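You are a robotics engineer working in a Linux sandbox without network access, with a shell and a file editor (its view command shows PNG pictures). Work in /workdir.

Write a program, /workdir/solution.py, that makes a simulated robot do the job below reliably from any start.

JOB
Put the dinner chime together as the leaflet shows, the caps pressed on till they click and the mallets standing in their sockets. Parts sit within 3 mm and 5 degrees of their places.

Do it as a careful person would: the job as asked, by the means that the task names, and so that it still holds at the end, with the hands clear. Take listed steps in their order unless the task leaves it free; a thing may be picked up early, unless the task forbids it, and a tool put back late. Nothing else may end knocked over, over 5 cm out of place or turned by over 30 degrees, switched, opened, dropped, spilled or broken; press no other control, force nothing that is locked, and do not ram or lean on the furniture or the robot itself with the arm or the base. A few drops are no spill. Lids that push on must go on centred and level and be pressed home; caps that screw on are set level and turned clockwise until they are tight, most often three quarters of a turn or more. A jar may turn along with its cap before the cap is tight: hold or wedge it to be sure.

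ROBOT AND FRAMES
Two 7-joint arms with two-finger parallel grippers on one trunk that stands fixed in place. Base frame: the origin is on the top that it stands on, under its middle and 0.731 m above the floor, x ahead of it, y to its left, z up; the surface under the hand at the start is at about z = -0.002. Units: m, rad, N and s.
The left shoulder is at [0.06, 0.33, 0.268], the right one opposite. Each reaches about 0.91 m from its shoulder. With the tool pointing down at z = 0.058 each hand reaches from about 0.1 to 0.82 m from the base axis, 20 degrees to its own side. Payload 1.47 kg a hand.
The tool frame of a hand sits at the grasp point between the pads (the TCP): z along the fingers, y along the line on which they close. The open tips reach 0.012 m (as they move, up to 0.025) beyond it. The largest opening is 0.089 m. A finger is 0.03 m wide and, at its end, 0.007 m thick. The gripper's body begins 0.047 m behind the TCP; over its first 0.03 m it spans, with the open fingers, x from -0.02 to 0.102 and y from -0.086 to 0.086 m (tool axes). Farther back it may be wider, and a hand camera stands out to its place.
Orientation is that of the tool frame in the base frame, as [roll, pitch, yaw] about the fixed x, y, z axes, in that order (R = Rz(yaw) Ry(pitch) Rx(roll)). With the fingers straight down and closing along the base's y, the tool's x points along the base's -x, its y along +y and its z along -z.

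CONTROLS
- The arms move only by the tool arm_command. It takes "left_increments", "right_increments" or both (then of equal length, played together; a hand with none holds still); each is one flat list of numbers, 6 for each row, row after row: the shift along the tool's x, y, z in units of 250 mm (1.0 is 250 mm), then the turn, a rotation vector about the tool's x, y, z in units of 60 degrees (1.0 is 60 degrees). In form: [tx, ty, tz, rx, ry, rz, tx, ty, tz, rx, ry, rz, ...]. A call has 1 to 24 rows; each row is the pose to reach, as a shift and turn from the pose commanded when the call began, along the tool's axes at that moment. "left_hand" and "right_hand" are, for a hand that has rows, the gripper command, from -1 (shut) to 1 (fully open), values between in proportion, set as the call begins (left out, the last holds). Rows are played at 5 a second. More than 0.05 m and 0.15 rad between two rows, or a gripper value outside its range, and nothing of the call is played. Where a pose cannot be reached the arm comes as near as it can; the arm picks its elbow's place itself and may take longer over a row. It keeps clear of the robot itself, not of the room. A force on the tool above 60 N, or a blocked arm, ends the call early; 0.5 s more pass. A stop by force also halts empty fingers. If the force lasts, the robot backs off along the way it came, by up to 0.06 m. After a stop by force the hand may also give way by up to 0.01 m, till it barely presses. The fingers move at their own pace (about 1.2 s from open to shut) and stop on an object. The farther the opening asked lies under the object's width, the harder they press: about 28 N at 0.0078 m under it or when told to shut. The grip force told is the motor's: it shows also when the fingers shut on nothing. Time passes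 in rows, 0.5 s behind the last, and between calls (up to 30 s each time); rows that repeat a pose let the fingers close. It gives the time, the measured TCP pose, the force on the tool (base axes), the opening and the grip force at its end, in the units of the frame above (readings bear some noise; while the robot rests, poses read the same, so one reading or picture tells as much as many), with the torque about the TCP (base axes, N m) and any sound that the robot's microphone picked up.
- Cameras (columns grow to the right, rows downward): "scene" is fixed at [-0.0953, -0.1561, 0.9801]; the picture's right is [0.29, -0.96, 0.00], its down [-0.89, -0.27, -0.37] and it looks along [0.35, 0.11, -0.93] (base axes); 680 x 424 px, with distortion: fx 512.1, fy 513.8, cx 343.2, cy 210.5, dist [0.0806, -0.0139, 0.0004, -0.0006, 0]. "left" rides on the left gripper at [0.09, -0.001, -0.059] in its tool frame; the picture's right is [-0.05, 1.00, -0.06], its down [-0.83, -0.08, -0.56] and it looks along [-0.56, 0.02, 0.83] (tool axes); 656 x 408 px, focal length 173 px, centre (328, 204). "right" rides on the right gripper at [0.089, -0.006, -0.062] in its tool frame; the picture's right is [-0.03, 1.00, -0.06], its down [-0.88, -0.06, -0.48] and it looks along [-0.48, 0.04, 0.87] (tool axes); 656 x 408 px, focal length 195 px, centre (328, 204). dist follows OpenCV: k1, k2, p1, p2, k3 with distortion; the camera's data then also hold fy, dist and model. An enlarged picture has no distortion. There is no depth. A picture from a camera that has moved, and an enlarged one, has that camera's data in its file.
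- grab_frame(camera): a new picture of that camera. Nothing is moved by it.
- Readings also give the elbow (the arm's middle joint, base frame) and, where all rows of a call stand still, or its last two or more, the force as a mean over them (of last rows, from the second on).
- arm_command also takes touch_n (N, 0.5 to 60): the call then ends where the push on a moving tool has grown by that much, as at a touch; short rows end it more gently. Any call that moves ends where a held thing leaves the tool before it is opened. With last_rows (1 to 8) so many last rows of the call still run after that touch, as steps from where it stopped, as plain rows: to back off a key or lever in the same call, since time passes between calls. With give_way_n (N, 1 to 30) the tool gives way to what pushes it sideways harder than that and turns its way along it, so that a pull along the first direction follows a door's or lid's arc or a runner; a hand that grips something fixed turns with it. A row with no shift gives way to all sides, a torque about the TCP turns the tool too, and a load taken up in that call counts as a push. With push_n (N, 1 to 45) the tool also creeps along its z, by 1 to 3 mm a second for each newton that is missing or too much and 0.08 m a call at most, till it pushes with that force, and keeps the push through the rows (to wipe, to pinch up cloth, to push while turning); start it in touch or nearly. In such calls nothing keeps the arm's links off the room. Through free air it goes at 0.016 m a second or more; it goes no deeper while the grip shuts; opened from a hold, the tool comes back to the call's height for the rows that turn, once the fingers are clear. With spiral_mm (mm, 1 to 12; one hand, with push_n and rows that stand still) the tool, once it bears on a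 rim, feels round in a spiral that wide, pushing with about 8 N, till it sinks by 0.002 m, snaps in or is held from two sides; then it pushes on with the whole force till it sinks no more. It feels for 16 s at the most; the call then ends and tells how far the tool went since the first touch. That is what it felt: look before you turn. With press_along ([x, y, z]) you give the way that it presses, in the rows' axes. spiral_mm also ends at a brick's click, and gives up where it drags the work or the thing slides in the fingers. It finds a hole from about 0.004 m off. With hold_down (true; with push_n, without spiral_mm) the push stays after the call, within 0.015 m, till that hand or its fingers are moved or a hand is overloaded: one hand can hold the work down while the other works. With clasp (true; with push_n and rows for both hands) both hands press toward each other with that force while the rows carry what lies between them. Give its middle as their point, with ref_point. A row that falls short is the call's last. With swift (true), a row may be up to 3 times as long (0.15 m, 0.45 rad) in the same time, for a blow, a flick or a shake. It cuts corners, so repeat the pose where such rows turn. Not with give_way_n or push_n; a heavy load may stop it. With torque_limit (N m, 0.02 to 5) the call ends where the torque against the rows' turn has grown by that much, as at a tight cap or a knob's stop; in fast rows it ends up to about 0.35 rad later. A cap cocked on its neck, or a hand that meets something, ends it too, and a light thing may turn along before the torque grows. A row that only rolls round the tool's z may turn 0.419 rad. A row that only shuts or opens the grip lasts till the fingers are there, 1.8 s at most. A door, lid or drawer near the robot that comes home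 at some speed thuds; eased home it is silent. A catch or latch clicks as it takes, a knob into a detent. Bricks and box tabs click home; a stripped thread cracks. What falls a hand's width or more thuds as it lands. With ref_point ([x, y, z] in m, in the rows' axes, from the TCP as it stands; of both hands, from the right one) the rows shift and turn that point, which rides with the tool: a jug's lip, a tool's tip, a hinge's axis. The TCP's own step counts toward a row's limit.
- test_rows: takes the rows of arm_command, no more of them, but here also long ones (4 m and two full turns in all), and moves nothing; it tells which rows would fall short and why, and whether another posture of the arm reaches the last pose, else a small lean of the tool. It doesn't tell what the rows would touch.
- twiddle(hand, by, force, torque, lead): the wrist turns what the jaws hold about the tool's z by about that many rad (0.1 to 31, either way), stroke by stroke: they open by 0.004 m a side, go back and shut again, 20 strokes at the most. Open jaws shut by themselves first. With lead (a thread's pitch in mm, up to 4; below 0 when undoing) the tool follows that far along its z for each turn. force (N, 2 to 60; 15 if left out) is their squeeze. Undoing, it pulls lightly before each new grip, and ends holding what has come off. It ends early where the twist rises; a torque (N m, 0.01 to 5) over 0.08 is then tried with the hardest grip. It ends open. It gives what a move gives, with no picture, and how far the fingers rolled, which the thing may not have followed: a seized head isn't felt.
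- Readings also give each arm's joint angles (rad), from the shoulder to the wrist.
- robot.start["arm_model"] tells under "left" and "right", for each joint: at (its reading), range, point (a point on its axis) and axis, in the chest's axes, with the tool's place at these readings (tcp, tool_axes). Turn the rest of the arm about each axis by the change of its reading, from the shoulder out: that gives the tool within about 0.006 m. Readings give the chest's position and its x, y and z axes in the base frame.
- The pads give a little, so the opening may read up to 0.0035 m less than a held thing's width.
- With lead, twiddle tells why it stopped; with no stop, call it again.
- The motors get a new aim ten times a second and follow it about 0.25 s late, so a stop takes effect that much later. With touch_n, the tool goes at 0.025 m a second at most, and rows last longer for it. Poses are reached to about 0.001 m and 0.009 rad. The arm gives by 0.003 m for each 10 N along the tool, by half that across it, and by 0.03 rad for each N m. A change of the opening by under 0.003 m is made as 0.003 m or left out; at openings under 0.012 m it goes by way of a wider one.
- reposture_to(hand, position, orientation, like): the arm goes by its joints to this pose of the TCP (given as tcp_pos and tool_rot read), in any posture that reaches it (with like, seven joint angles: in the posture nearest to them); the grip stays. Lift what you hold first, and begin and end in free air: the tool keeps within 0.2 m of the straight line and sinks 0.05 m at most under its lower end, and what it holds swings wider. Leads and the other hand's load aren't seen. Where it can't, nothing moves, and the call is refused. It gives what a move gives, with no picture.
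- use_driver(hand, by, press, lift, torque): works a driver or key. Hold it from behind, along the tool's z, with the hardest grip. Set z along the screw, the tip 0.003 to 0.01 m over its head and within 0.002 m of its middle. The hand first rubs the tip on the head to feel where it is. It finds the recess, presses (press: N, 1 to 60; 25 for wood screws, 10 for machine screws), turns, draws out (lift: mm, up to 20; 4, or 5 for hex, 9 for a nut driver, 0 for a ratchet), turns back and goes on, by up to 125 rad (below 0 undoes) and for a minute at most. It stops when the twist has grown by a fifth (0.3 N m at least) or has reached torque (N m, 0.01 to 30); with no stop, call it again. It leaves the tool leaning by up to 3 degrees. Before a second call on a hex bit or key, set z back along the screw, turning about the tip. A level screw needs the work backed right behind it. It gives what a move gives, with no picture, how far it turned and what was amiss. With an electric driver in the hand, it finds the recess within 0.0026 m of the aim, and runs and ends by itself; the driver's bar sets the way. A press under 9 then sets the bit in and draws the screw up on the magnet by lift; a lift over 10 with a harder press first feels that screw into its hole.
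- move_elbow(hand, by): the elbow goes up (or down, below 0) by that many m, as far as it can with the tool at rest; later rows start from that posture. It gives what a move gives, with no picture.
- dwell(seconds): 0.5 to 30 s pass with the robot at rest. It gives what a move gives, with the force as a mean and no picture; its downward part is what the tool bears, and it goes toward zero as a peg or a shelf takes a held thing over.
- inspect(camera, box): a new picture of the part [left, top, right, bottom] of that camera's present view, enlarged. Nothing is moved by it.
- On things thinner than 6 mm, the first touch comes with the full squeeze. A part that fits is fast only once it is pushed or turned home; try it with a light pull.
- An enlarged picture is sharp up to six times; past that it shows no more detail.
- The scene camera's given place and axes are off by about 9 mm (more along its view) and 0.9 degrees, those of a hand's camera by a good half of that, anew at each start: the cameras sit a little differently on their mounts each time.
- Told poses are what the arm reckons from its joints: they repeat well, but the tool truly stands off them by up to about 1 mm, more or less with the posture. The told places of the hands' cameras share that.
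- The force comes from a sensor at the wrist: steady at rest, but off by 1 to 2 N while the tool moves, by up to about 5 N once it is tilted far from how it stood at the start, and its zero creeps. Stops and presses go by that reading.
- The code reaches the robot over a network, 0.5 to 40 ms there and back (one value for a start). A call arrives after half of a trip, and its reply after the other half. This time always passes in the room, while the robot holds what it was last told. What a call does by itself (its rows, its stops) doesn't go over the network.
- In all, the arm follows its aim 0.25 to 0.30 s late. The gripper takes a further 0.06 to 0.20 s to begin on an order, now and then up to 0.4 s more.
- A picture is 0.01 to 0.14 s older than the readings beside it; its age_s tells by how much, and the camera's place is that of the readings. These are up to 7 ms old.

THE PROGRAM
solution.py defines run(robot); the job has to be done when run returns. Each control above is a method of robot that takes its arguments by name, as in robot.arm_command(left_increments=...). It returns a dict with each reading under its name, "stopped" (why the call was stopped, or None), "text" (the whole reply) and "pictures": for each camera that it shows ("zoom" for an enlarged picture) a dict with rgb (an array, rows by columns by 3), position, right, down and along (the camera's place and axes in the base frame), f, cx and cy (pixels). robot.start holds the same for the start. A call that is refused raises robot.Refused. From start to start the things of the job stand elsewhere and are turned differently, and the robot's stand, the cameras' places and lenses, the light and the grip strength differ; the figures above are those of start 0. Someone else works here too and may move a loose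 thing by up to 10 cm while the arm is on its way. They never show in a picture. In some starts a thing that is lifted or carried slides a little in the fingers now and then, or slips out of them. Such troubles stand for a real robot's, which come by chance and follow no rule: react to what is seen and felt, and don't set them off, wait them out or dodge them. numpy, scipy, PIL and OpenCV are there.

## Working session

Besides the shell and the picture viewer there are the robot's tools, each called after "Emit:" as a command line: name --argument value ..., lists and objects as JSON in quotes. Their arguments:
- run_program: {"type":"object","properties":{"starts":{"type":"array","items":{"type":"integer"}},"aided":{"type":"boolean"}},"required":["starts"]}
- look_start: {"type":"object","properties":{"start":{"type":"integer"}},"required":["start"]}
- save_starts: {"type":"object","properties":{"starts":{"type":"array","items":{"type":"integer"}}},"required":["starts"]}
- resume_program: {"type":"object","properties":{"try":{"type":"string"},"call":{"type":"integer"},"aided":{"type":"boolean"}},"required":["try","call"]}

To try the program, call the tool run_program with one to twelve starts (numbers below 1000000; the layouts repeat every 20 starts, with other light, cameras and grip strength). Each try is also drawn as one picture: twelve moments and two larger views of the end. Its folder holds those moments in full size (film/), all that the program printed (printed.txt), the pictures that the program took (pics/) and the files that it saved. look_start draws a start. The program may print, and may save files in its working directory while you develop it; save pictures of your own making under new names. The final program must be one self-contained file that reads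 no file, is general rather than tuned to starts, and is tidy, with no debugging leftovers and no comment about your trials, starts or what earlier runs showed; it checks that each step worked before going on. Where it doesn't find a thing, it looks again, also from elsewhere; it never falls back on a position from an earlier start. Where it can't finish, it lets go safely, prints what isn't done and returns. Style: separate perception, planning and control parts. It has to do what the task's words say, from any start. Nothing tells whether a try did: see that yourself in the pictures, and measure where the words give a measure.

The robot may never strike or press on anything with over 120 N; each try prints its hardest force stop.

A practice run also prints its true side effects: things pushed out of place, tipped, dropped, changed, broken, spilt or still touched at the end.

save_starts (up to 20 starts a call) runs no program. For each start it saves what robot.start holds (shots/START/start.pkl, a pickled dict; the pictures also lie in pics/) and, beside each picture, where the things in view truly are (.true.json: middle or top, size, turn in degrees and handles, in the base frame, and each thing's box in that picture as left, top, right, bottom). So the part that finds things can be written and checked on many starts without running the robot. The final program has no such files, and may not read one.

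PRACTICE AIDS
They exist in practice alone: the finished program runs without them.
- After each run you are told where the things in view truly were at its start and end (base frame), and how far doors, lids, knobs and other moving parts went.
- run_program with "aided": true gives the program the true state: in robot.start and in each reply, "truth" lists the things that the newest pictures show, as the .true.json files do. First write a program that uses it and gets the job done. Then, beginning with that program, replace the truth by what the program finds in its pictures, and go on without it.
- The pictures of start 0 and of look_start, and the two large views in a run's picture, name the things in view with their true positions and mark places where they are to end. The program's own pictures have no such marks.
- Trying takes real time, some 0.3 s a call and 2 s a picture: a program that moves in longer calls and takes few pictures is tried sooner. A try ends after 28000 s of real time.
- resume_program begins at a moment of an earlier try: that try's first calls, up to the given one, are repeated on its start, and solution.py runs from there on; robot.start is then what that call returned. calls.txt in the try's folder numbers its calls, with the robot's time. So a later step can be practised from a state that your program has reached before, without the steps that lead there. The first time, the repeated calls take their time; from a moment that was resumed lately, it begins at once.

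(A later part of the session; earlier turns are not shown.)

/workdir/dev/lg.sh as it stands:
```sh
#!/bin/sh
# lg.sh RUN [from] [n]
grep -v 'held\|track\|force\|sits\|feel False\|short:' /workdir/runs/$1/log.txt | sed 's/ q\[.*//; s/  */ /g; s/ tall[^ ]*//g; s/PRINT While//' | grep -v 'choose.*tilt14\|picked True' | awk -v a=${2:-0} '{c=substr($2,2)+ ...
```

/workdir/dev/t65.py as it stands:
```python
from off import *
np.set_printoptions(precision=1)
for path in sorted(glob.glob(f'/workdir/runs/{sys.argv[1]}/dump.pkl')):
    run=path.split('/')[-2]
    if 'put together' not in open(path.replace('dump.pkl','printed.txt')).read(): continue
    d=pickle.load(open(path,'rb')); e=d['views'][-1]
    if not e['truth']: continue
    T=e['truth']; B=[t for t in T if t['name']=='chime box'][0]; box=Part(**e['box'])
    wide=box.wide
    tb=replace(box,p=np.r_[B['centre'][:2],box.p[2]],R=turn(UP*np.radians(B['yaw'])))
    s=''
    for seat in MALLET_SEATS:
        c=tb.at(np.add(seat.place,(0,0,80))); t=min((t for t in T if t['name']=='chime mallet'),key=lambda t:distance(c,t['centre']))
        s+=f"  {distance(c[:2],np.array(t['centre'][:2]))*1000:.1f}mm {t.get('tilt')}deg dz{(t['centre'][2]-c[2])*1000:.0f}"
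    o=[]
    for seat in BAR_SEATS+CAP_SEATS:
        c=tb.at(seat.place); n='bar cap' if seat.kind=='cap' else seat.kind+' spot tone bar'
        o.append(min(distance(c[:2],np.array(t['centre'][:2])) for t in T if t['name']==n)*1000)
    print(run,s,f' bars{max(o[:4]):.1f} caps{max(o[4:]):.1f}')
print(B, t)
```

Emit:
run_program --starts '[221,222,223,228,231,233,234,235,238,239]' --aided true

```text
start 221: the program ran to its end; ended at 935 s after 609 calls; force stops 0; side effects: none; picture: runs/049_start221/film.png
truly, at the start (base frame, m): chime box middle [0.258, 0.034, 0.036], turned -173.0 degrees; red spot tone bar middle [0.367, 0.414, 0.016], turned -92.0 degrees; yellow spot tone bar middle [0.384, 0.304, 0.016], turned -87.0 degrees; green spot tone bar middle [0.373, 0.348, 0.016], turned -88.0 degrees; blue spot tone bar middle [0.391, 0.238, 0.016], turned -102.0 degrees; chime mallet middle [0.388, -0.276, 0.018], turned -90.0 degrees; chime mallet middle [0.388, -0.33, 0.018], turned -90.0 degrees; bar cap middle [0.153, -0.2, 0.006], turned -130.0 degrees; bar cap middle [0.278, -0.142, 0.006], turned -109.0 degrees; bar cap middle [0.341, -0.162, 0.006], turned 74.0 degrees; bar cap middle [0.454, -0.237, 0.012], turned 97.0 degrees; mallet tray middle [0.396, -0.277, 0.008], turned -91.0 degrees; leaflet middle [0.65, 0.017, 0.149], turned -91.0 degrees; bar tray middle [0.382, 0.33, 0.005], turned -87.0 degrees; yellow t-shirt middle [0.516, -0.538, 0.036], its own corners (two of the hem, then the upper outer ends) [[0.515, -0.454, 0.004], [0.521, -0.531, 0.004], [0.41, -0.586, 0.003], [0.601, -0.483, 0.003]], the middle of its top edge [0.488, -0.626, 0.007], 21% lying open; clothes basket middle [0.507, -0.534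, 0.039], turned 178.0 degrees
truly, at the end (base frame, m): chime box middle [0.259, 0.034, 0.036], turned -173.0 degrees; red spot tone bar middle [0.346, 0.046, 0.056], turned -172.0 degrees; yellow spot tone bar middle [0.296, 0.039, 0.056], turned -173.0 degrees; green spot tone bar middle [0.246, 0.032, 0.056], turned -173.0 degrees; blue spot tone bar middle [0.194, 0.025, 0.056], turned -172.0 degrees; chime mallet middle [0.168, -0.037, 0.101], turned 14.0 degrees; chime mallet middle [0.158, 0.041, 0.101], turned -149.0 degrees; bar cap middle [0.25, -0.008, 0.071], turned 75.0 degrees; bar cap middle [0.354, -0.006, 0.071], turned -111.0 degrees; bar cap middle [0.302, -0.007, 0.071], turned 111.0 degrees; bar cap middle [0.199, -0.011, 0.071], turned 155.0 degrees; bar tray middle [0.382, 0.33, 0.005], turned -87.0 degrees; mallet tray middle [0.396, -0.277, 0.008], turned -91.0 degrees; yellow t-shirt middle [0.516, -0.538, 0.036], its own corners (two of the hem, then the upper outer ends) [[0.515, -0.454, 0.004], [0.521, -0.531, 0.004], [0.41, -0.586, 0.003], [0.601, -0.483, 0.003]], the middle of its top edge [0.488, -0.626, 0.007], 21% lying open; clothes basket middle [0.507, -0.534, 0.039], turned 178.0 degrees
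While fitting the second mallet: it has slipped out of the fingers.
While checking the chime: the right arm finds no pose in reach.
The chime is put together.
clock 935 calls 609 views 131 cpu 68

start 222: the program ran to its end; ended at 807 s after 504 calls; force stops 0; side effects: none; picture: runs/049_start222/film.png
truly, at the start (base frame, m): chime box middle [0.338, 0.044, 0.026], turned -84.0 degrees; red spot tone bar middle [0.304, 0.413, 0.009], turned -80.0 degrees; yellow spot tone bar middle [0.338, 0.351, 0.009], turned 90.0 degrees; green spot tone bar middle [0.322, 0.304, 0.009], turned -88.0 degrees; blue spot tone bar middle [0.324, 0.256, 0.009], turned 99.0 degrees; chime mallet middle [0.352, -0.219, 0.011], turned -81.0 degrees; chime mallet middle [0.359, -0.27, 0.011], turned -81.0 degrees; bar cap middle [0.198, -0.088, 0.0], turned -15.0 degrees; bar cap middle [0.314, -0.169, 0.006], turned 74.0 degrees; bar cap middle [0.329, -0.106, 0.0], turned 61.0 degrees; bar cap middle [0.429, -0.166, 0.006], turned 14.0 degrees; leaflet middle [0.557, 0.107, 0.117], turned -88.0 degrees; mallet tray middle [0.358, -0.219, 0.002], turned -81.0 degrees; bar tray middle [0.321, 0.329, -0.001], turned -88.0 degrees; yellow t-shirt middle [0.486, -0.445, 0.026], its own corners (two of the hem, then the upper outer ends) [[0.479, -0.37, -0.003], [0.489, -0.438, -0.003], [0.395, -0.495, -0.003], [0.557, -0.39, -0.003]], the middle of its top edge [0.468, -0.525, 0.001], 20% lying open; clothes basket middle [0.477, -0.443, 0.029], turned -178.0 degrees
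truly, at the end (base frame, m): chime box middle [0.338, 0.044, 0.026], turned -84.0 degrees; red spot tone bar middle [0.329, 0.127, 0.045], turned -84.0 degrees; yellow spot tone bar middle [0.335, 0.079, 0.045], turned 96.0 degrees; green spot tone bar middle [0.339, 0.03, 0.045], turned -84.0 degrees; blue spot tone bar middle [0.346, -0.018, 0.045], turned 96.0 degrees; chime mallet middle [0.404, -0.043, 0.085], turned -144.0 degrees; chime mallet middle [0.33, -0.052, 0.085], turned -166.0 degrees; bar cap middle [0.378, 0.084, 0.058], turned -49.0 degrees; bar cap middle [0.378, 0.133, 0.058], turned 80.0 degrees; bar cap middle [0.38, -0.014, 0.058], turned 67.0 degrees; bar cap middle [0.379, 0.035, 0.058], turned 19.0 degrees; bar tray middle [0.321, 0.329, -0.001], turned -88.0 degrees; yellow t-shirt middle [0.486, -0.445, 0.026], its own corners (two of the hem, then the upper outer ends) [[0.479, -0.37, -0.003], [0.489, -0.438, -0.003], [0.395, -0.495, -0.003], [0.557, -0.39, -0.003]], the middle of its top edge [0.468, -0.525, 0.001], 20% lying open; clothes basket middle [0.477, -0.443, 0.029], turned -178.0 degrees; mallet tray middle [0.358, -0.219, 0.002], turned -81.0 degrees; leaflet middle [0.557, 0.107, 0.117], turned -88.0 degrees
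The chime is put together.
clock 806 calls 504 views 122 cpu 63

start 223: the program ran to its end; ended at 785 s after 494 calls; force stops 0; side effects: none; picture: runs/049_start223/film.png
truly, at the start (base frame, m): chime box middle [0.255, 0.074, 0.031], turned -85.0 degrees; red spot tone bar middle [0.355, 0.43, 0.014], turned -83.0 degrees; yellow spot tone bar middle [0.328, 0.319, 0.014], turned 77.0 degrees; green spot tone bar middle [0.364, 0.25, 0.014], turned 90.0 degrees; blue spot tone bar middle [0.369, 0.375, 0.014], turned -96.0 degrees; chime mallet middle [0.347, -0.205, 0.014], turned -92.0 degrees; chime mallet middle [0.346, -0.239, 0.014], turned -93.0 degrees; bar cap middle [0.385, -0.139, 0.008], turned 97.0 degrees; bar cap middle [0.271, -0.153, 0.008], turned 58.0 degrees; bar cap middle [0.209, -0.136, 0.002], turned -77.0 degrees; bar cap middle [0.44, -0.168, 0.008], turned 103.0 degrees; leaflet middle [0.602, 0.081, 0.134], turned -91.0 degrees; mallet tray middle [0.354, -0.205, 0.005], turned -92.0 degrees; bar tray middle [0.357, 0.348, 0.002], turned -98.0 degrees
truly, at the end (base frame, m): chime box middle [0.255, 0.074, 0.031], turned -85.0 degrees; red spot tone bar middle [0.249, 0.162, 0.051], turned -85.0 degrees; yellow spot tone bar middle [0.253, 0.111, 0.051], turned 95.0 degrees; green spot tone bar middle [0.256, 0.06, 0.051], turned 95.0 degrees; blue spot tone bar middle [0.261, 0.009, 0.051], turned -85.0 degrees; chime mallet middle [0.244, -0.025, 0.094], turned 1.0 degrees; chime mallet middle [0.322, -0.019, 0.094], turned 0.0 degrees; bar cap middle [0.297, 0.064, 0.066], turned 122.0 degrees; bar cap middle [0.297, 0.012, 0.066], turned 86.0 degrees; bar cap middle [0.3, 0.166,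 0.066], turned -92.0 degrees; bar cap middle [0.298, 0.115, 0.066], turned 128.0 degrees; bar tray middle [0.357, 0.348, 0.002], turned -98.0 degrees; yellow t-shirt middle [0.487, -0.472, 0.032], its own corners (two of the hem, then the upper outer ends) [[0.483, -0.389, 0.0], [0.491, -0.465, 0.0], [0.384, -0.522, 0.0], [0.568, -0.415, 0.0]], the middle of its top edge [0.463, -0.559, 0.004], 21% lying open; clothes basket middle [0.477, -0.468, 0.036], turned 180.0 degrees; mallet tray middle [0.354, -0.205, 0.005], turned -92.0 degrees
While fitting the cap of the green bar: it is no longer where it was seen.
The chime is put together.
clock 785 calls 494 views 124 cpu 69

start 228: the program ran to its end; ended at 810 s after 506 calls; force stops 0; side effects: none; picture: runs/049_start228/film.png
truly, at the start (base frame, m): chime box middle [0.265, -0.021, 0.033], turned -5.0 degrees; red spot tone bar middle [0.29, 0.336, 0.016], turned -90.0 degrees; yellow spot tone bar middle [0.295, 0.176, 0.016], turned -92.0 degrees; green spot tone bar middle [0.297, 0.226, 0.016], turned 88.0 degrees; blue spot tone bar middle [0.284, 0.279, 0.016], turned 83.0 degrees; chime mallet middle [0.357, -0.282, 0.019], turned 5.0 degrees; chime mallet middle [0.409, -0.278, 0.019], turned 5.0 degrees; bar cap middle [0.323, -0.188, 0.013], turned -174.0 degrees; bar cap middle [0.355, -0.181, 0.013], turned -22.0 degrees; bar cap middle [0.332, -0.343, 0.013], turned -119.0 degrees; bar cap middle [0.299, -0.228, 0.013], turned 77.0 degrees; leaflet middle [0.561, 0.02, 0.13], turned -85.0 degrees; mallet tray middle [0.357, -0.276, 0.01], turned 5.0 degrees; bar tray middle [0.297, 0.251, 0.006], turned -92.0 degrees
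truly, at the end (base frame, m): chime box middle [0.265, -0.02, 0.033], turned -5.0 degrees; red spot tone bar middle [0.181, -0.013, 0.051], turned 175.0 degrees; yellow spot tone bar middle [0.23, -0.017, 0.051], turned -5.0 degrees; green spot tone bar middle [0.278, -0.021, 0.051], turned 175.0 degrees; blue spot tone bar middle [0.328, -0.025, 0.051], turned -5.0 degrees; chime mallet middle [0.364, 0.028, 0.089], turned 38.0 degrees; chime mallet middle [0.358, -0.048, 0.089], turned 20.0 degrees; bar cap middle [0.234, 0.026, 0.064], turned -130.0 degrees; bar cap middle [0.331, 0.009, 0.064], turned 3.0 degrees; bar cap middle [0.185, 0.036, 0.064], turned -133.0 degrees; bar cap middle [0.282, 0.017, 0.064], turned 81.0 degrees; mallet tray middle [0.358, -0.275, 0.01], turned 5.0 degrees; bar tray middle [0.297, 0.251, 0.006], turned -92.0 degrees; yellow t-shirt middle [0.515, -0.492, 0.033], its own corners (two of the hem, then the upper outer ends) [[0.502, -0.419, 0.005], [0.517, -0.485, 0.005], [0.428, -0.548, 0.005], [0.581, -0.433, 0.005]], the middle of its top edge [0.502, -0.573, 0.008], 21% lying open; clothes basket middle [0.506, -0.49, 0.039], turned -174.0 degrees
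While fitting the cap of the yellow bar: the fingers did not get round it.
The chime is put together.
clock 810 calls 506 views 120 cpu 71

start 231: the program ran to its end; ended at 954 s after 588 calls; force stops 0; side effects: none; picture: runs/049_start231/film.png
truly, at the start (base frame, m): chime box middle [0.24, 0.022, 0.031], turned 159.0 degrees; red spot tone bar middle [0.256, 0.33, 0.017], turned -83.0 degrees; yellow spot tone bar middle [0.262, 0.286, 0.017], turned 97.0 degrees; green spot tone bar middle [0.252, 0.386, 0.017], turned 104.0 degrees; blue spot tone bar middle [0.267, 0.242, 0.017], turned -83.0 degrees; chime mallet middle [0.291, -0.231, 0.02], turned -87.0 degrees; chime mallet middle [0.294, -0.286, 0.02], turned -87.0 degrees; bar cap middle [0.278, -0.113, 0.007], turned 71.0 degrees; bar cap middle [0.207, -0.185, 0.013], turned -30.0 degrees; bar cap middle [0.169, -0.15, 0.007], turned -64.0 degrees; bar cap middle [0.369, -0.184, 0.013], turned 39.0 degrees; leaflet middle [0.51, -0.027, 0.129], turned -83.0 degrees; mallet tray middle [0.297, -0.232, 0.01], turned -87.0 degrees; yellow t-shirt middle [0.435, -0.424, 0.033], its own corners (two of the hem, then the upper outer ends) [[0.427, -0.351, 0.005], [0.438, -0.418, 0.005], [0.346, -0.475, 0.005], [0.503, -0.37, 0.005]], the middle of its top edge [0.418, -0.503, 0.008], 20% lying open; clothes basket middle [0.426, -0.422, 0.039], turned -177.0 degrees; bar tray middle [0.259, 0.308, 0.007], turned -83.0 degrees
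truly, at the end (base frame, m): chime box middle [0.241, 0.023, 0.031], turned 160.0 degrees; red spot tone bar middle [0.326, -0.008, 0.048], turned 159.0 degrees; yellow spot tone bar middle [0.277, 0.01, 0.048], turned -20.0 degrees; green spot tone bar middle [0.229, 0.028, 0.048], turned -20.0 degrees; blue spot tone bar middle [0.179, 0.045, 0.048], turned -20.0 degrees; chime mallet middle [0.154, 0.077, 0.085], turned 52.0 degrees; chime mallet middle [0.126, 0.001, 0.085], turned 53.0 degrees; bar cap middle [0.213, -0.011, 0.061], turned 140.0 degrees; bar cap middle [0.166, 0.011, 0.061], turned -59.0 degrees; bar cap middle [0.308, -0.058, 0.061], turned -91.0 degrees; bar cap middle [0.261, -0.034, 0.061], turned 49.0 degrees; yellow t-shirt middle [0.435, -0.424, 0.033], its own corners (two of the hem, then the upper outer ends) [[0.427, -0.351, 0.005], [0.438, -0.418, 0.005], [0.346, -0.475, 0.005], [0.503, -0.37, 0.005]], the middle of its top edge [0.418, -0.503, 0.008], 20% lying open; clothes basket middle [0.426, -0.422, 0.039], turned -177.0 degrees; bar tray middle [0.259, 0.281, 0.007], turned -82.0 degrees; mallet tray middle [0.297, -0.231, 0.01], turned -87.0 degrees
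While fitting the blue bar: it has slipped out of the fingers.
While fitting the blue bar: the fingers did not get round it.
While fitting the blue bar: it has slipped out of the fingers.
While fitting the blue bar: the fingers did not get round it.
The chime is put together.
clock 954 calls 588 views 147 cpu 90

start 233: the program ran to its end; ended at 850 s after 523 calls; force stops 0; side effects: none; picture: runs/049_start233/film.png
truly, at the start (base frame, m): chime box middle [0.287, 0.021, 0.028], turned 74.0 degrees; red spot tone bar middle [0.399, 0.364, 0.015], turned 73.0 degrees; yellow spot tone bar middle [0.376, 0.271, 0.015], turned 76.0 degrees; green spot tone bar middle [0.366, 0.22, 0.015], turned 81.0 degrees; blue spot tone bar middle [0.385, 0.313, 0.015], turned 77.0 degrees; chime mallet middle [0.291, -0.238, 0.016], turned -95.0 degrees; chime mallet middle [0.287, -0.289, 0.016], turned -95.0 degrees; bar cap middle [0.267, -0.133, 0.004], turned -43.0 degrees; bar cap middle [0.173, -0.18, 0.004], turned 168.0 degrees; bar cap middle [0.176, -0.112, 0.004], turned -7.0 degrees; bar cap middle [0.368, -0.207, 0.01], turned 166.0 degrees; bar tray middle [0.381, 0.291, 0.005], turned -103.0 degrees; leaflet middle [0.557, -0.011, 0.118], turned -97.0 degrees; mallet tray middle [0.297, -0.239, 0.007], turned -95.0 degrees; yellow t-shirt middle [0.397, -0.467, 0.031], its own corners (two of the hem, then the upper outer ends) [[0.401, -0.393, 0.003], [0.401, -0.461, 0.003], [0.3, -0.503, 0.002], [0.475, -0.424, 0.002]], the middle of its top edge [0.366, -0.543, 0.006], 20% lying open
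truly, at the end (base frame, m): chime box middle [0.287, 0.022, 0.028], turned 74.0 degrees; red spot tone bar middle [0.263, -0.058, 0.045], turned 74.0 degrees; yellow spot tone bar middle [0.276, -0.012, 0.045], turned 74.0 degrees; green spot tone bar middle [0.29, 0.035, 0.045], turned 74.0 degrees; blue spot tone bar middle [0.303, 0.08, 0.045], turned 74.0 degrees; chime mallet middle [0.259, 0.127, 0.081], turned -11.0 degrees; chime mallet middle [0.331, 0.106, 0.081], turned 40.0 degrees; bar cap middle [0.271, 0.09, 0.057], turned -7.0 degrees; bar cap middle [0.236, 0.0, 0.057], turned 152.0 degrees; bar cap middle [0.217, -0.045, 0.057], turned -24.0 degrees; bar cap middle [0.254, 0.045, 0.057], turned -152.0 degrees; yellow t-shirt middle [0.397, -0.467, 0.031], its own corners (two of the hem, then the upper outer ends) [[0.401, -0.393, 0.003], [0.401, -0.461, 0.003], [0.3, -0.503, 0.002], [0.475, -0.424, 0.002]], the middle of its top edge [0.366, -0.543, 0.006], 20% lying open; clothes basket middle [0.388, -0.463, 0.036], turned 173.0 degrees; bar tray middle [0.381, 0.291, 0.005], turned -103.0 degrees; mallet tray middle [0.297, -0.238, 0.007], turned -95.0 degrees
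While fitting the cap of the green bar: it is no longer where it was seen.
While fitting the first mallet: it has slipped out of the fingers.
The chime is put together.
clock 850 calls 523 views 131 cpu 106

start 234: the program ran to its end; ended at 852 s after 525 calls; force stops 0; side effects: none; picture: runs/049_start234/film.png
truly, at the start (base frame, m): chime box middle [0.276, -0.057, 0.029], turned -101.0 degrees; red spot tone bar middle [0.395, 0.14, 0.013], turned -97.0 degrees; yellow spot tone bar middle [0.418, 0.2, 0.013], turned 79.0 degrees; green spot tone bar middle [0.404, 0.316, 0.013], turned 83.0 degrees; blue spot tone bar middle [0.404, 0.257, 0.013], turned 73.0 degrees; chime mallet middle [0.344, -0.39, 0.013], turned -97.0 degrees; chime mallet middle [0.337, -0.444, 0.013], turned -97.0 degrees; bar cap middle [0.325, -0.338, 0.007], turned -118.0 degrees; bar cap middle [0.207, -0.273, 0.001], turned 135.0 degrees; bar cap middle [0.269, -0.339, 0.007], turned -152.0 degrees; bar cap middle [0.416, -0.358, 0.007], turned 20.0 degrees; leaflet middle [0.632, -0.173, 0.129], turned -102.0 degrees; mallet tray middle [0.351, -0.392, 0.004], turned -97.0 degrees; yellow t-shirt middle [0.47, -0.657, 0.032], its own corners (two of the hem, then the upper outer ends) [[0.473, -0.572, -0.001], [0.474, -0.65, -0.001], [0.359, -0.699, -0.001], [0.558, -0.607, -0.001]], the middle of its top edge [0.436, -0.744, 0.003], 21% lying open; clothes basket middle [0.46, -0.653, 0.034], turned 174.0 degrees; bar tray middle [0.412, 0.236, 0.001], turned -101.0 degrees
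truly, at the end (base frame, m): chime box middle [0.276, -0.057, 0.029], turned -101.0 degrees; red spot tone bar middle [0.294, 0.03, 0.048], turned -101.0 degrees; yellow spot tone bar middle [0.283, -0.021, 0.048], turned 79.0 degrees; green spot tone bar middle [0.274, -0.072, 0.048], turned 79.0 degrees; blue spot tone bar middle [0.264, -0.122, 0.048], turned 79.0 degrees; chime mallet middle [0.316, -0.166, 0.089], turned 19.0 degrees; chime mallet middle [0.238, -0.151, 0.089], turned 159.0 degrees; bar cap middle [0.329, -0.029, 0.062], turned -70.0 degrees; bar cap middle [0.345, 0.021, 0.062], turned 84.0 degrees; bar cap middle [0.3, -0.129, 0.062], turned -102.0 degrees; bar cap middle [0.314, -0.079, 0.062], turned 69.0 degrees; mallet tray middle [0.351, -0.392, 0.004], turned -97.0 degrees; bar tray middle [0.412, 0.237, 0.001], turned -101.0 degrees; yellow t-shirt middle [0.47, -0.657, 0.032], its own corners (two of the hem, then the upper outer ends) [[0.473, -0.572, -0.001], [0.474, -0.65, -0.001], [0.359, -0.699, -0.001], [0.558, -0.607, -0.001]], the middle of its top edge [0.436, -0.744, 0.003], 21% lying open; clothes basket middle [0.46, -0.653, 0.034], turned 174.0 degrees; leaflet middle [0.632, -0.173, 0.129], turned -102.0 degrees
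The chime is put together.
clock 852 calls 525 views 124 cpu 66

start 235: the program ran to its end; ended at 3627 s after 4966 calls; force stops 1, the hardest at 60 N; side effects: none; picture: runs/049_start235/film.png
truly, at the start (base frame, m): chime box middle [0.287, -0.051, 0.029], turned -79.0 degrees; red spot tone bar middle [0.256, 0.187, 0.014], turned -89.0 degrees; yellow spot tone bar middle [0.253, 0.289, 0.014], turned 95.0 degrees; green spot tone bar middle [0.26, 0.14, 0.014], turned -83.0 degrees; blue spot tone bar middle [0.255, 0.24, 0.014], turned 96.0 degrees; chime mallet middle [0.298, -0.335, 0.016], turned -84.0 degrees; chime mallet middle [0.303, -0.386, 0.016], turned -84.0 degrees; bar cap middle [0.207, -0.211, 0.004], turned -96.0 degrees; bar cap middle [0.315, -0.192, 0.004], turned 3.0 degrees; bar cap middle [0.147, -0.29, 0.004], turned 96.0 degrees; bar cap middle [0.355, -0.266, 0.01], turned -113.0 degrees; leaflet middle [0.505, 0.007, 0.126], turned -84.0 degrees; mallet tray middle [0.304, -0.335, 0.007], turned -84.0 degrees; bar tray middle [0.254, 0.211, 0.004], turned -85.0 degrees; yellow t-shirt middle [0.441, -0.546, 0.031], its own corners (two of the hem, then the upper outer ends) [[0.431, -0.472, 0.002], [0.444, -0.539, 0.002], [0.352, -0.6, 0.002], [0.51, -0.488, 0.002]], the middle of its top edge [0.426, -0.626, 0.006], 20% lying open; clothes basket middle [0.432, -0.544, 0.034], turned -175.0 degrees
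truly, at the end (base frame, m): chime box middle [0.287, -0.051, 0.029], turned -79.0 degrees; red spot tone bar middle [0.272, 0.032, 0.046], turned -80.0 degrees; yellow spot tone bar middle [0.281, -0.016, 0.046], turned -79.0 degrees; green spot tone bar middle [0.291, -0.064, 0.046], turned -79.0 degrees; blue spot tone bar middle [0.3, -0.112, 0.046], turned -79.0 degrees; chime mallet middle [0.298, -0.335, 0.016], turned -84.0 degrees; chime mallet middle [0.303, -0.386, 0.016], turned -84.0 degrees; bar cap middle [0.32, 0.042, 0.058], turned -145.0 degrees; bar cap middle [0.324, -0.008, 0.058], turned 34.0 degrees; bar cap middle [0.145, -0.29, 0.004], turned 101.0 degrees; bar cap middle [0.355, -0.266, 0.01], turned -113.0 degrees; mallet tray middle [0.304, -0.335, 0.007], turned -84.0 degrees; yellow t-shirt middle [0.441, -0.546, 0.031], its own corners (two of the hem, then the upper outer ends) [[0.431, -0.472, 0.002], [0.444, -0.539, 0.002], [0.352, -0.6, 0.002], [0.51, -0.488, 0.002]], the middle of its top edge [0.426, -0.626, 0.006], 20% lying open; clothes basket middle [0.432, -0.544, 0.034], turned -175.0 degrees; bar tray middle [0.254, 0.211, 0.004], turned -85.0 degrees
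e green bar: the right arm finds no pose in reach.
While fitting the cap of the green bar: the right arm finds no pose in reach.
While fitting the cap of the green bar: the right arm finds no pose in reach.
While fitting the cap of the green bar: it does not get into its seat.
While fitting the cap of the green bar: the right arm finds no pose in reach.
While fitting the cap of the green bar: the right arm finds no pose in reach.
While fitting the cap of the green bar: the right arm finds no pose in reach.
While fitting the cap of the green bar: the right arm did not get to its pose.
While fitting the cap of the green bar: the right arm finds no pose in reach.
While fitting the cap of the green bar: the right arm finds no pose in reach.
While fitting the cap of the green bar: the right arm finds no pose in reach.
While fitting the cap of the green bar: the fingers did not get round it.
While fitting the cap of the green bar: the right arm finds no pose in reach.
While fitting the cap of the green bar: the right arm finds no pose in reach.
While fitting the cap of the green bar: the right arm finds no pose in reach.
While fitting the cap of the green bar: the right arm finds no pose in reach.
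While fitting the cap of the green bar: the right arm finds no pose in reach.
While fitting the cap of the green bar: the right arm finds no pose in reach.
While fitting the cap of the green bar: the right arm finds no pose in reach.
While fitting the cap of the green bar: the right arm finds no pose in reach.
While fitting the cap of the green bar: the right arm finds no pose in reach.
While fitting the cap of the green bar: the right arm finds no pose in reach.
While fitting the cap of the green bar: the right arm finds no pose in reach.
While fitting the cap of the green bar: the right arm finds no pose in reach.
While fitting the cap of the green bar: the right arm did not get to its pose.
While fitting the cap of the green bar: the right arm finds no pose in reach.
While fitting the cap of the green bar: the right arm finds no pose in reach.
While fitting the cap of the green bar: the right arm finds no pose in reach.
While fitting the cap of the green bar: it does not get into its seat.
Stopping: fitting the cap of the green bar has failed 8 times.
Not done: the cap of the green bar is not in its place; the cap of the blue bar is not in its place; the first mallet is not in its place; the second mallet is not in its place.
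clock 3627 calls 4966 views 483 cpu 421

start 238: the program ran to its end; ended at 859 s after 543 calls; force stops 0; side effects: none; picture: runs/049_start238/film.png
truly, at the start (base frame, m): chime box middle [0.281, -0.009, 0.03], turned -167.0 degrees; red spot tone bar middle [0.356, 0.339, 0.01], turned 84.0 degrees; yellow spot tone bar middle [0.346, 0.238, 0.01], turned 84.0 degrees; green spot tone bar middle [0.34, 0.187, 0.01], turned 84.0 degrees; blue spot tone bar middle [0.351, 0.288, 0.01], turned -98.0 degrees; chime mallet middle [0.39, -0.337, 0.013], turned 5.0 degrees; chime mallet middle [0.452, -0.331, 0.013], turned 5.0 degrees; bar cap middle [0.31, -0.393, 0.006], turned 62.0 degrees; bar cap middle [0.254, -0.312, 0.0], turned 102.0 degrees; bar cap middle [0.228, -0.194, 0.0], turned 132.0 degrees; bar cap middle [0.303, -0.255, 0.006], turned -2.0 degrees; mallet tray middle [0.39, -0.329, 0.003], turned 5.0 degrees; leaflet middle [0.603, 0.0, 0.133], turned -85.0 degrees; bar tray middle [0.348, 0.263, -0.002], turned -96.0 degrees
truly, at the end (base frame, m): chime box middle [0.281, -0.009, 0.03], turned -167.0 degrees; red spot tone bar middle [0.378, 0.014, 0.05], turned 13.0 degrees; yellow spot tone bar middle [0.322, 0.0, 0.05], turned 13.0 degrees; green spot tone bar middle [0.266, -0.012, 0.05], turned 13.0 degrees; blue spot tone bar middle [0.21, -0.027, 0.05], turned -166.0 degrees; chime mallet middle [0.188, -0.1, 0.096], turned 37.0 degrees; chime mallet middle [0.168, -0.013, 0.096], turned 97.0 degrees; bar cap middle [0.277, -0.057, 0.066], turned 126.0 degrees; bar cap middle [0.393, -0.042, 0.066], turned 106.0 degrees; bar cap middle [0.335, -0.049, 0.066], turned 115.0 degrees; bar cap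 middle [0.219, -0.066, 0.066], turned 41.0 degrees; mallet tray middle [0.39, -0.329, 0.003], turned 5.0 degrees; bar tray middle [0.348, 0.263, -0.002], turned -96.0 degrees; yellow t-shirt middle [0.562, -0.568, 0.029], its own corners (two of the hem, then the upper outer ends) [[0.55, -0.485, -0.003], [0.565, -0.56, -0.003], [0.463, -0.629, -0.004], [0.638, -0.503, -0.004]], the middle of its top edge [0.546, -0.658, 0.001], 21% lying open; clothes basket middle [0.552, -0.565, 0.034], turned -175.0 degrees
The chime is put together.
clock 859 calls 543 views 125 cpu 63

start 239: the program ran to its end; ended at 868 s after 555 calls; force stops 0; side effects: none; picture: runs/049_start239/film.png
truly, at the start (base frame, m): chime box middle [0.272, -0.062, 0.029], turned 6.0 degrees; red spot tone bar middle [0.421, 0.198, 0.011], turned -98.0 degrees; yellow spot tone bar middle [0.418, 0.133, 0.011], turned 92.0 degrees; green spot tone bar middle [0.396, 0.315, 0.011], turned 87.0 degrees; blue spot tone bar middle [0.411, 0.252, 0.011], turned -94.0 degrees; chime mallet middle [0.346, -0.394, 0.011], turned -4.0 degrees; chime mallet middle [0.404, -0.398, 0.011], turned -4.0 degrees; bar cap middle [0.338, -0.285, 0.005], turned -25.0 degrees; bar cap middle [0.279, -0.422, 0.005], turned 2.0 degrees; bar cap middle [0.256, -0.489, 0.005], turned -57.0 degrees; bar cap middle [0.306, -0.275, 0.005], turned 63.0 degrees; leaflet middle [0.625, -0.207, 0.14], turned -89.0 degrees; mallet tray middle [0.347, -0.386, 0.001], turned -4.0 degrees; yellow t-shirt middle [0.48, -0.654, 0.029], its own corners (two of the hem, then the upper outer ends) [[0.482, -0.569, -0.004], [0.485, -0.647, -0.004], [0.371, -0.699, -0.004], [0.567, -0.601, -0.004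]], the middle of its top edge [0.45, -0.742, 0.0], 20% lying open; bar tray middle [0.411, 0.225, -0.002], turned -90.0 degrees; clothes basket middle [0.471, -0.65, 0.032], turned 176.0 degrees
truly, at the end (base frame, m): chime box middle [0.272, -0.062, 0.029], turned 6.0 degrees; red spot tone bar middle [0.178, -0.071, 0.05], turned -174.0 degrees; yellow spot tone bar middle [0.233, -0.066, 0.05], turned 6.0 degrees; green spot tone bar middle [0.287, -0.06, 0.05], turned 6.0 degrees; blue spot tone bar middle [0.342, -0.054, 0.05], turned -174.0 degrees; chime mallet middle [0.379, -0.071, 0.095], turned -5.0 degrees; chime mallet middle [0.37, 0.013, 0.095], turned 22.0 degrees; bar cap middle [0.227, -0.017, 0.065], turned 32.0 degrees; bar cap middle [0.172, -0.017, 0.065], turned 118.0 degrees; bar cap middle [0.337, -0.016, 0.065], turned 40.0 degrees; bar cap middle [0.282, -0.017, 0.065], turned 99.0 degrees; mallet tray middle [0.347, -0.386, 0.001], turned -4.0 degrees; bar tray middle [0.414, 0.221, -0.002], turned -89.0 degrees; yellow t-shirt middle [0.48, -0.654, 0.029], its own corners (two of the hem, then the upper outer ends) [[0.482, -0.569, -0.004], [0.485, -0.647, -0.004], [0.371, -0.699, -0.004], [0.567, -0.601, -0.004]], the middle of its top edge [0.45, -0.742, 0.0], 20% lying open; clothes basket middle [0.471, -0.65, 0.032], turned 176.0 degrees; leaflet middle [0.625, -0.207, 0.14], turned -89.0 degrees
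The chime is put together.
clock 868 calls 555 views 137 cpu 66
```

```bash
cd /workdir/dev; grep -n 'SEATED' ../runs/049_start235/log.txt | cut -c1-80; c=$(grep 'SEATED' ../runs/049_start235/log.txt | tail -1 | awk '{print substr($2,2)}'); ./lg.sh 049_start235 $c 70 170; grep -c . ../runs/049_start235/log.txt
```

```text
25: 234.9 c138 v44 SEATED the red bar
38: 282.9 c165 v50 SEATED the yellow bar
51: 320.7 c189 v56 SEATED the green bar
65: 370.2 c217 v62 SEATED the blue bar
85: 429.0 c253 v71 SEATED the cap of the red bar
507: 803.7 c800 v120 SEATED the cap of the yellow bar
 c800 v120 SEATED the cap of the yellow bar
 c800 v120 fitting the cap of the yellow bar: it does not get into its seat.
 c801 v120 choose right cost0.7 rank0 [323.6 -7.1 91.5] h-45 tilt0 roll0 top111
 c806 v121 feel True of-20.0 z90.5 w0.0 F[-0.3 0. 1.2]
 c810 v121 reply None {'heard': 'snap'}
 c813 v121 choose right cost9.5 rank0 [ 177. -216.9 191.5] h180 tilt-20 roll0 top191
 c820 v124 examine cap m0.92 at[ 146.3 -290. 4.1] err[-0.7 0. 0.1] tilt0.3/0
 c820 v124 tight 7.0
 c850 v124 fitting the cap of the green bar: the right arm finds no pose in reach.
 c854 v124 UNWOUND right
 c856 v124 choose right cost8.9 rank0 [ 177. -216.8 191.4] h180 tilt-20 roll0 top308
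 c863 v127 examine cap m0.93 at[ 145.6 -289.8 3. ] err[-1.4 0.2 -1. ] tilt0.3/0
 c863 v127 tight 7.0
 c893 v127 fitting the cap of the green bar: the right arm finds no pose in reach.
 c897 v127 UNWOUND right
 c899 v127 choose right cost8.9 rank0 [ 176.2 -216.6 190.4] h180 tilt-20 roll0 top308
 c906 v130 examine cap m0.93 at[ 146.6 -290.1 4.3] err[-0.4 -0.1 0.3] tilt0.5/0
 c906 v130 tight 7.0
 c936 v130 fitting the cap of the green bar: the right arm finds no pose in reach.
 c940 v130 UNWOUND right
 c942 v130 choose right cost8.9 rank0 [ 177.2 -216.9 191.7] h180 tilt-20 roll0 top308
 c949 v133 examine cap m0.95 at[ 146.5 -289.9 2. ] err[-0.5 0.1 -2. ] tilt179.4/0
 c949 v133 tight 6.0
 c949 v133 picked False
 c949 v133 fitting the cap of the green bar: the right arm finds no pose in reach.
 c953 v133 UNWOUND right
 c955 v133 choose right cost8.8 rank0 [ 177.1 -216.8 189.4] h180 tilt-20 roll0 top308
 c962 v136 examine cap m0.94 at[ 146.6 -290.1 4.3] err[-0.4 -0.1 0.3] tilt0.5/0
 c962 v136 tight 7.0
 c992 v136 fitting the cap of the green bar: the right arm finds no pose in reach.
 c996 v136 UNWOUND right
 c998 v136 choose right cost8.9 rank0 [ 177.3 -216.9 191.7] h180 tilt-20 roll0 top308
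 c1005 v139 examine cap m0.92 at[ 146.1 -289.8 3.7] err[-0.9 0.2 -0.3] tilt0.4/0
 c1005 v139 tight 7.0
 c1035 v139 fitting the cap of the green bar: the right arm finds no pose in reach.
 c1039 v139 UNWOUND right
 c1041 v139 choose right cost8.9 rank0 [ 176.7 -216.7 191.1] h180 tilt-20 roll0 top308
 c1048 v142 examine cap m0.94 at[ 146.4 -290. 4.1] err[-0.6 0. 0.1] tilt0.4/0
 c1048 v142 tight 7.0
 c1078 v142 fitting the cap of the green bar: the right arm finds no pose in reach.
 c1082 v142 UNWOUND right
 c1084 v142 choose right cost8.9 rank0 [ 177.1 -216.8 191.5] h180 tilt-20 roll0 top308
 c1091 v145 examine cap m0.95 at[ 146.7 -290.1 2.3] err[-0.3 -0.1 -1.7] tilt179.5/0
 c1091 v145 tight 6.0
 c1091 v145 picked False
 c1091 v145 fitting the cap of the green bar: the right arm finds no pose in reach.
 c1095 v145 UNWOUND right
 c1097 v145 choose right cost8.8 rank0 [ 177.3 -216.9 189.7] h180 tilt-20 roll0 top308
 c1104 v148 examine cap m0.92 at[ 146.4 -290. 3.9] err[-0.6 0. -0.1] tilt0.4/0
 c1104 v148 tight 7.0
 c1134 v148 fitting the cap of the green bar: the right arm finds no pose in reach.
 c1138 v148 UNWOUND right
 c1140 v148 choose right cost8.9 rank0 [ 177.1 -216.8 191.3] h180 tilt-20 roll0 top308
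 c1147 v151 examine cap m0.92 at[ 146.6 -290.1 4.1] err[-0.4 -0.1 0.1] tilt0.4/0
 c1147 v151 tight 7.0
 c1177 v151 fitting the cap of the green bar: the right arm finds no pose in reach.
 c1181 v151 UNWOUND right
 c1183 v151 choose right cost8.9 rank0 [ 177.2 -216.9 191.5] h180 tilt-20 roll0 top308
 c1190 v154 examine cap m0.93 at[ 146.7 -290.2 4.4] err[-0.3 -0.2 0.4] tilt0.5/0
 c1190 v154 tight 7.0
 c1220 v154 fitting the cap of the green bar: the right arm finds no pose in reach.
 c1224 v154 UNWOUND right
 c1226 v154 choose right cost8.8 rank0 [ 177.3 -217. 191.7] h180 tilt-20 roll0 top308
 c1233 v157 examine cap m0.92 at[ 146.5 -290. 4.1] err[-0.5 -0. 0.1] tilt0.3/0
 c1233 v157 tight 7.0
 c1233 v157 picked False
 c1233 v157 fitting the cap of the green bar: the right arm finds no pose in reach.
 c1237 v157 UNWOUND right
 c1239 v157 choose right cost8.9 rank0 [ 177.1 -216.9 191.4] h180 tilt-20 roll0 top308
 c1246 v160 examine cap m0.95 at[ 146.7 -290. 4.2] err[-0.3 -0. 0.2] tilt0.4/0
3731
```

```bash
cd /workdir/dev && python t65.py '049*' 2>&1 | head -12 | cut -c1-150; ls ../runs | grep -E 'start(15|35|175|235)$'; for r in $(ls ../runs | grep -E 'start(15|35|175)$' | tail -4); do echo $r; grep -A3 -E 'examine cap .*at\[ *1[3-5][0-9]' ../runs/$r/log.txt | sed 's/  */ /g' | cut -c1-170 | head -8; done
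```

```text
049_start221   0.3mm 0deg dz1  0.8mm 0deg dz1  bars1.7 caps0.8
049_start222   0.6mm 1deg dz0  1.0mm 0deg dz0  bars1.5 caps0.9
049_start223   0.4mm 0deg dz0  0.5mm 0deg dz0  bars1.7 caps1.5
049_start228   0.2mm 0deg dz-1  1.3mm 0deg dz-1  bars1.1 caps1.1
049_start231   0.3mm 0deg dz0  0.9mm 0deg dz0  bars1.2 caps0.6
049_start233   0.5mm 0deg dz1  0.6mm 0deg dz1  bars1.3 caps0.3
049_start234   0.5mm 0deg dz0  0.5mm 0deg dz0  bars1.5 caps0.9
049_start238   0.9mm 0deg dz0  0.9mm 0deg dz0  bars1.6 caps1.8
049_start239   1.4mm 1deg dz1  1.0mm 0deg dz1  bars1.3 caps0.8
{'name': 'chime box', 'centre': [0.272, -0.062, 0.029], 'size': [0.257, 0.187, 0.077], 'yaw': 6.0, 'tilt': 0, 'foot_top_z': [-0.01, 0.067]} {'name': '
023_start15
040_start175
042_start175
049_start235
023_start15
 383.0 c255 v71 examine cap m0.93 at[ 147.1 -290.2 4.2] err[ 0.1 -0.2 0.2] tilt0.2/0
 383.0 c255 v71 tight 0.0
 383.0 c256 v71 short: right hand would fall short: row 9, 10 (row 9: the arm would meet the robot's body; short by 0.041 m and 0.0 rad; another posture of the arm reache
 383.0 c257 v71 short: right hand would fall short: row 9, 10 (row 9: the arm would meet the robot's body; short by 0.036 m and 0.0 rad; another posture of the arm reache
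040_start175
 758.8 c452 v117 examine cap m0.93 at[ 146.2 -290.6 3.8] err[-0.8 -0.6 -0.2] tilt0.3/0
 758.8 c452 v117 tight 2.0
 758.8 c453 v117 short: right hand would fall short: row 9, 10 (row 9: the arm would meet the robot's body; short by 0.042 m and 0.0 rad; another posture of the arm reach
 758.8 c454 v117 short: right hand would fall short: row 9, 10 (row 9: the arm would meet the robot's body; short by 0.042 m and 0.0 rad; another posture of the arm reach
042_start175
 507.4 c318 v85 examine cap m0.94 at[ 146.5 -290.7 4.1] err[-0.5 -0.7 0.1] tilt0.3/0
 507.4 c318 v85 tight 2.0
 507.4 c319 v85 short: right hand would fall short: row 9, 10 (row 9: the arm would meet the robot's body; short by 0.04 m and 0.0 rad; another posture of the arm reaches
 507.4 c320 v85 short: right hand would fall short: row 9, 10 (row 9: the arm would meet the robot's body; short by 0.04 m and 0.0 rad; another posture of the arm reaches
```

```bash
cd /workdir/dev && grep -E ' c(82[0-9]|83[0-9]|84[0-9]|850) ' ../runs/049_start235/log.txt | sed 's/  */ /g; s/.*short: right hand would fall short//' | cut -c1-120 | sort | uniq -c | sort -rn | head -14; for r in 023_start15 040_start175 042_start175; do echo $r; grep -A34 -E 'examine cap .*at\[ *14[0-9]' ../runs/$r/log.txt | grep -m2 choose | sed 's/  */ /g' | cut -c1-170; done; ./lg.sh 049_start235 253 400 150 | grep -v 'UNWOUND\|no pose\|h180 tilt-20' | awk '{c=substr($1,2)+0; if (c>700 && c<801) print}'; grep -n -B6 -A3 '60 N\|force on the tool' ../runs/049_start235/log.txt | grep -v short: | sed 's/  */ /g' | cut -c1-190 | head -24
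```

```text
      2 : row 9, 10 (row 9: the arm would meet the robot's body; short by 0.041 m and 0.0 rad; another posture of the arm reache
      2 : row 9, 10 (row 9: the arm would meet the robot's body; short by 0.036 m and 0.0 rad; another posture of the arm reache
      2 : row 24 (row 24: the arm would meet the robot's body; short by 0.079 m and 0.0 rad; another posture of the arm reaches 
      2 : row 23, 24 (row 23: the arm would meet the robot's body; short by 0.081 m and 0.0 rad; no clear posture reaches the la
      2 : row 23, 24 (row 23: the arm would meet the robot's body; short by 0.042 m and 0.0 rad; no clear posture reaches the la
      2 : row 23, 24 (row 23: the arm would meet the robot's body; short by 0.037 m and 0.0 rad; no clear posture reaches the la
      2 : row 23, 24 (row 23: the arm would meet the robot's body; short by 0.029 m and 0.0 rad; no clear posture reaches the la
      2 : row 21, 22 (row 21: the arm would meet the robot's body; short by 0.039 m and 0.0 rad; another posture of the arm reac
      2 : row 21, 22 (row 21: the arm would meet the robot's body; short by 0.034 m and 0.0 rad; another posture of the arm reac
      2 : row 18, 19, 20, 21, 22, 23, 24 (row 18: the arm would meet the robot's body; short by 0.004 m and 0.279 rad; no clear 
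      2 : row 18, 19, 20, 21, 22, 23, 24 (row 18: the arm would meet the robot's body; short by 0.003 m and 0.227 rad; no clear 
      2 : row 13, 14 (row 13: the arm would meet the robot's body; short by 0.041 m and 0.0 rad; another posture of the arm reac
      2 : row 13, 14 (row 13: the arm would meet the robot's body; short by 0.036 m and 0.0 rad; another posture of the arm reac
      2 : row 10, 11 (row 10: the arm would meet the robot's body; short by 0.041 m and 0.0 rad; another posture of the arm reac
023_start15
 383.0 c274 v71 choose right cost75.2 rank18 [ 162.5 -281.3 28. ] h-150 tilt-15 roll0 top151 q[ 0.1 -1.2 0.6 3. 0.5 1.7 -0.1]
 402.6 c283 v72 choose right cost2.9 rank0 [328.9 -32.8 110.6] h101 tilt-15 roll-0 top104 q[ 1.2 -1.4 -1.2 3.1 -1. 1.6 0.7]
040_start175
 758.8 c478 v117 choose right cost79.2 rank25 [ 161.6 -281.8 27.6] h-150 tilt-15 roll0 top198 q[ 0.1 -1.1 0.5 2.8 0.4 1.7 -0.1]
 778.9 c487 v118 choose right cost2.9 rank0 [332.4 18.1 110.7] h120 tilt-15 roll0 top201 q[ 1.2 -1.5 -1.2 3.1 -1.1 1.7 0.7]
042_start175
 507.4 c340 v85 choose right cost77.7 rank21 [ 161.9 -281.8 27.9] h-150 tilt-15 roll0 top198 q[ 0.6 -0.9 0.1 2.8 0.2 1.6 0.3]
 526.6 c349 v86 choose right cost2.9 rank0 [328.5 -33.2 110.7] h100 tilt-15 roll-0 top183 q[ 1.2 -1.4 -1.2 3.1 -1. 1.6 0.7]
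 c741 v114 examine cap m0.90 at[ 146.3 -290.1 4.1] err[-0.7 -0.1 0.1] tilt0.5/0
 c741 v114 tight 7.0
 c783 v117 examine cap m0.98 at[ 315.1 -192.3 4.3] err[ 0.1 -0.3 0.3] tilt0.4/0
 c783 v117 tight 0.0
 c784 v117 choose right cost6.5 rank0 [ 315.1 -192.3 25.7] h-75 tilt0 roll0 top117
 c788 v118 hover True cap m0.91 at[ 315.1 -192.4 4.3] err[ 0.1 -0.4 0.3] tilt0.4/0
 c793 v118 choose right cost1.4 rank0 [324. -7.8 109.5] h-44 tilt1 roll0 top102
 c798 v120 feel True of-17.8 z80.5 w14.8 F[0.2 0.2 0.9]
 c800 v120 SEATED the cap of the yellow bar
 c800 v120 fitting the cap of the yellow bar: it does not get into its seat.
3316-3228.8 c4422 v433 choose right cost84.2 rank29 [ 161.9 -281.1 27.9] h-150 tilt-15 roll0 top192 q[-0.1 -1. 0.5 2.8 0.5 1.7 0.1]
3317-3240.4 c4425 v433 feel False of-59.1 z67.5 w28.9 F[0. 0.3 0.6]
3318-3240.4 c4426 v434 hover True cap m0.91 at[ 146.6 -290.3 4.1] err[-0.4 -0.3 0.1] tilt0.4/0
3319-3245.9 c4428 v434 feel False of-40.0 z28.4 w28.9 F[0. 0.3 0.6]
3320:3247.3 c4429 v434 reply stopped in row 1 (right hand): the force on the tool passed its limit at 60 N (the readings are from after the stop); the commanded pose is now the measured one 
3321-3250.0 c4431 v434 PRINT While fitting the cap of the green bar: the fingers did not get round it.
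3322-3250.0 c4432 v434 choose right cost7.8 rank0 [ 150.2 -210.8 191.5] h-160 tilt-20 roll0 top191 q[ 1.2 -1.5 -1.1 3.1 -0.9 1.7 0.7]
3323-3258.6 c4439 v437 examine cap m0.93 at[ 144. -290.2 4.2] err[-1. -0.2 0.2] tilt0.4/0
```

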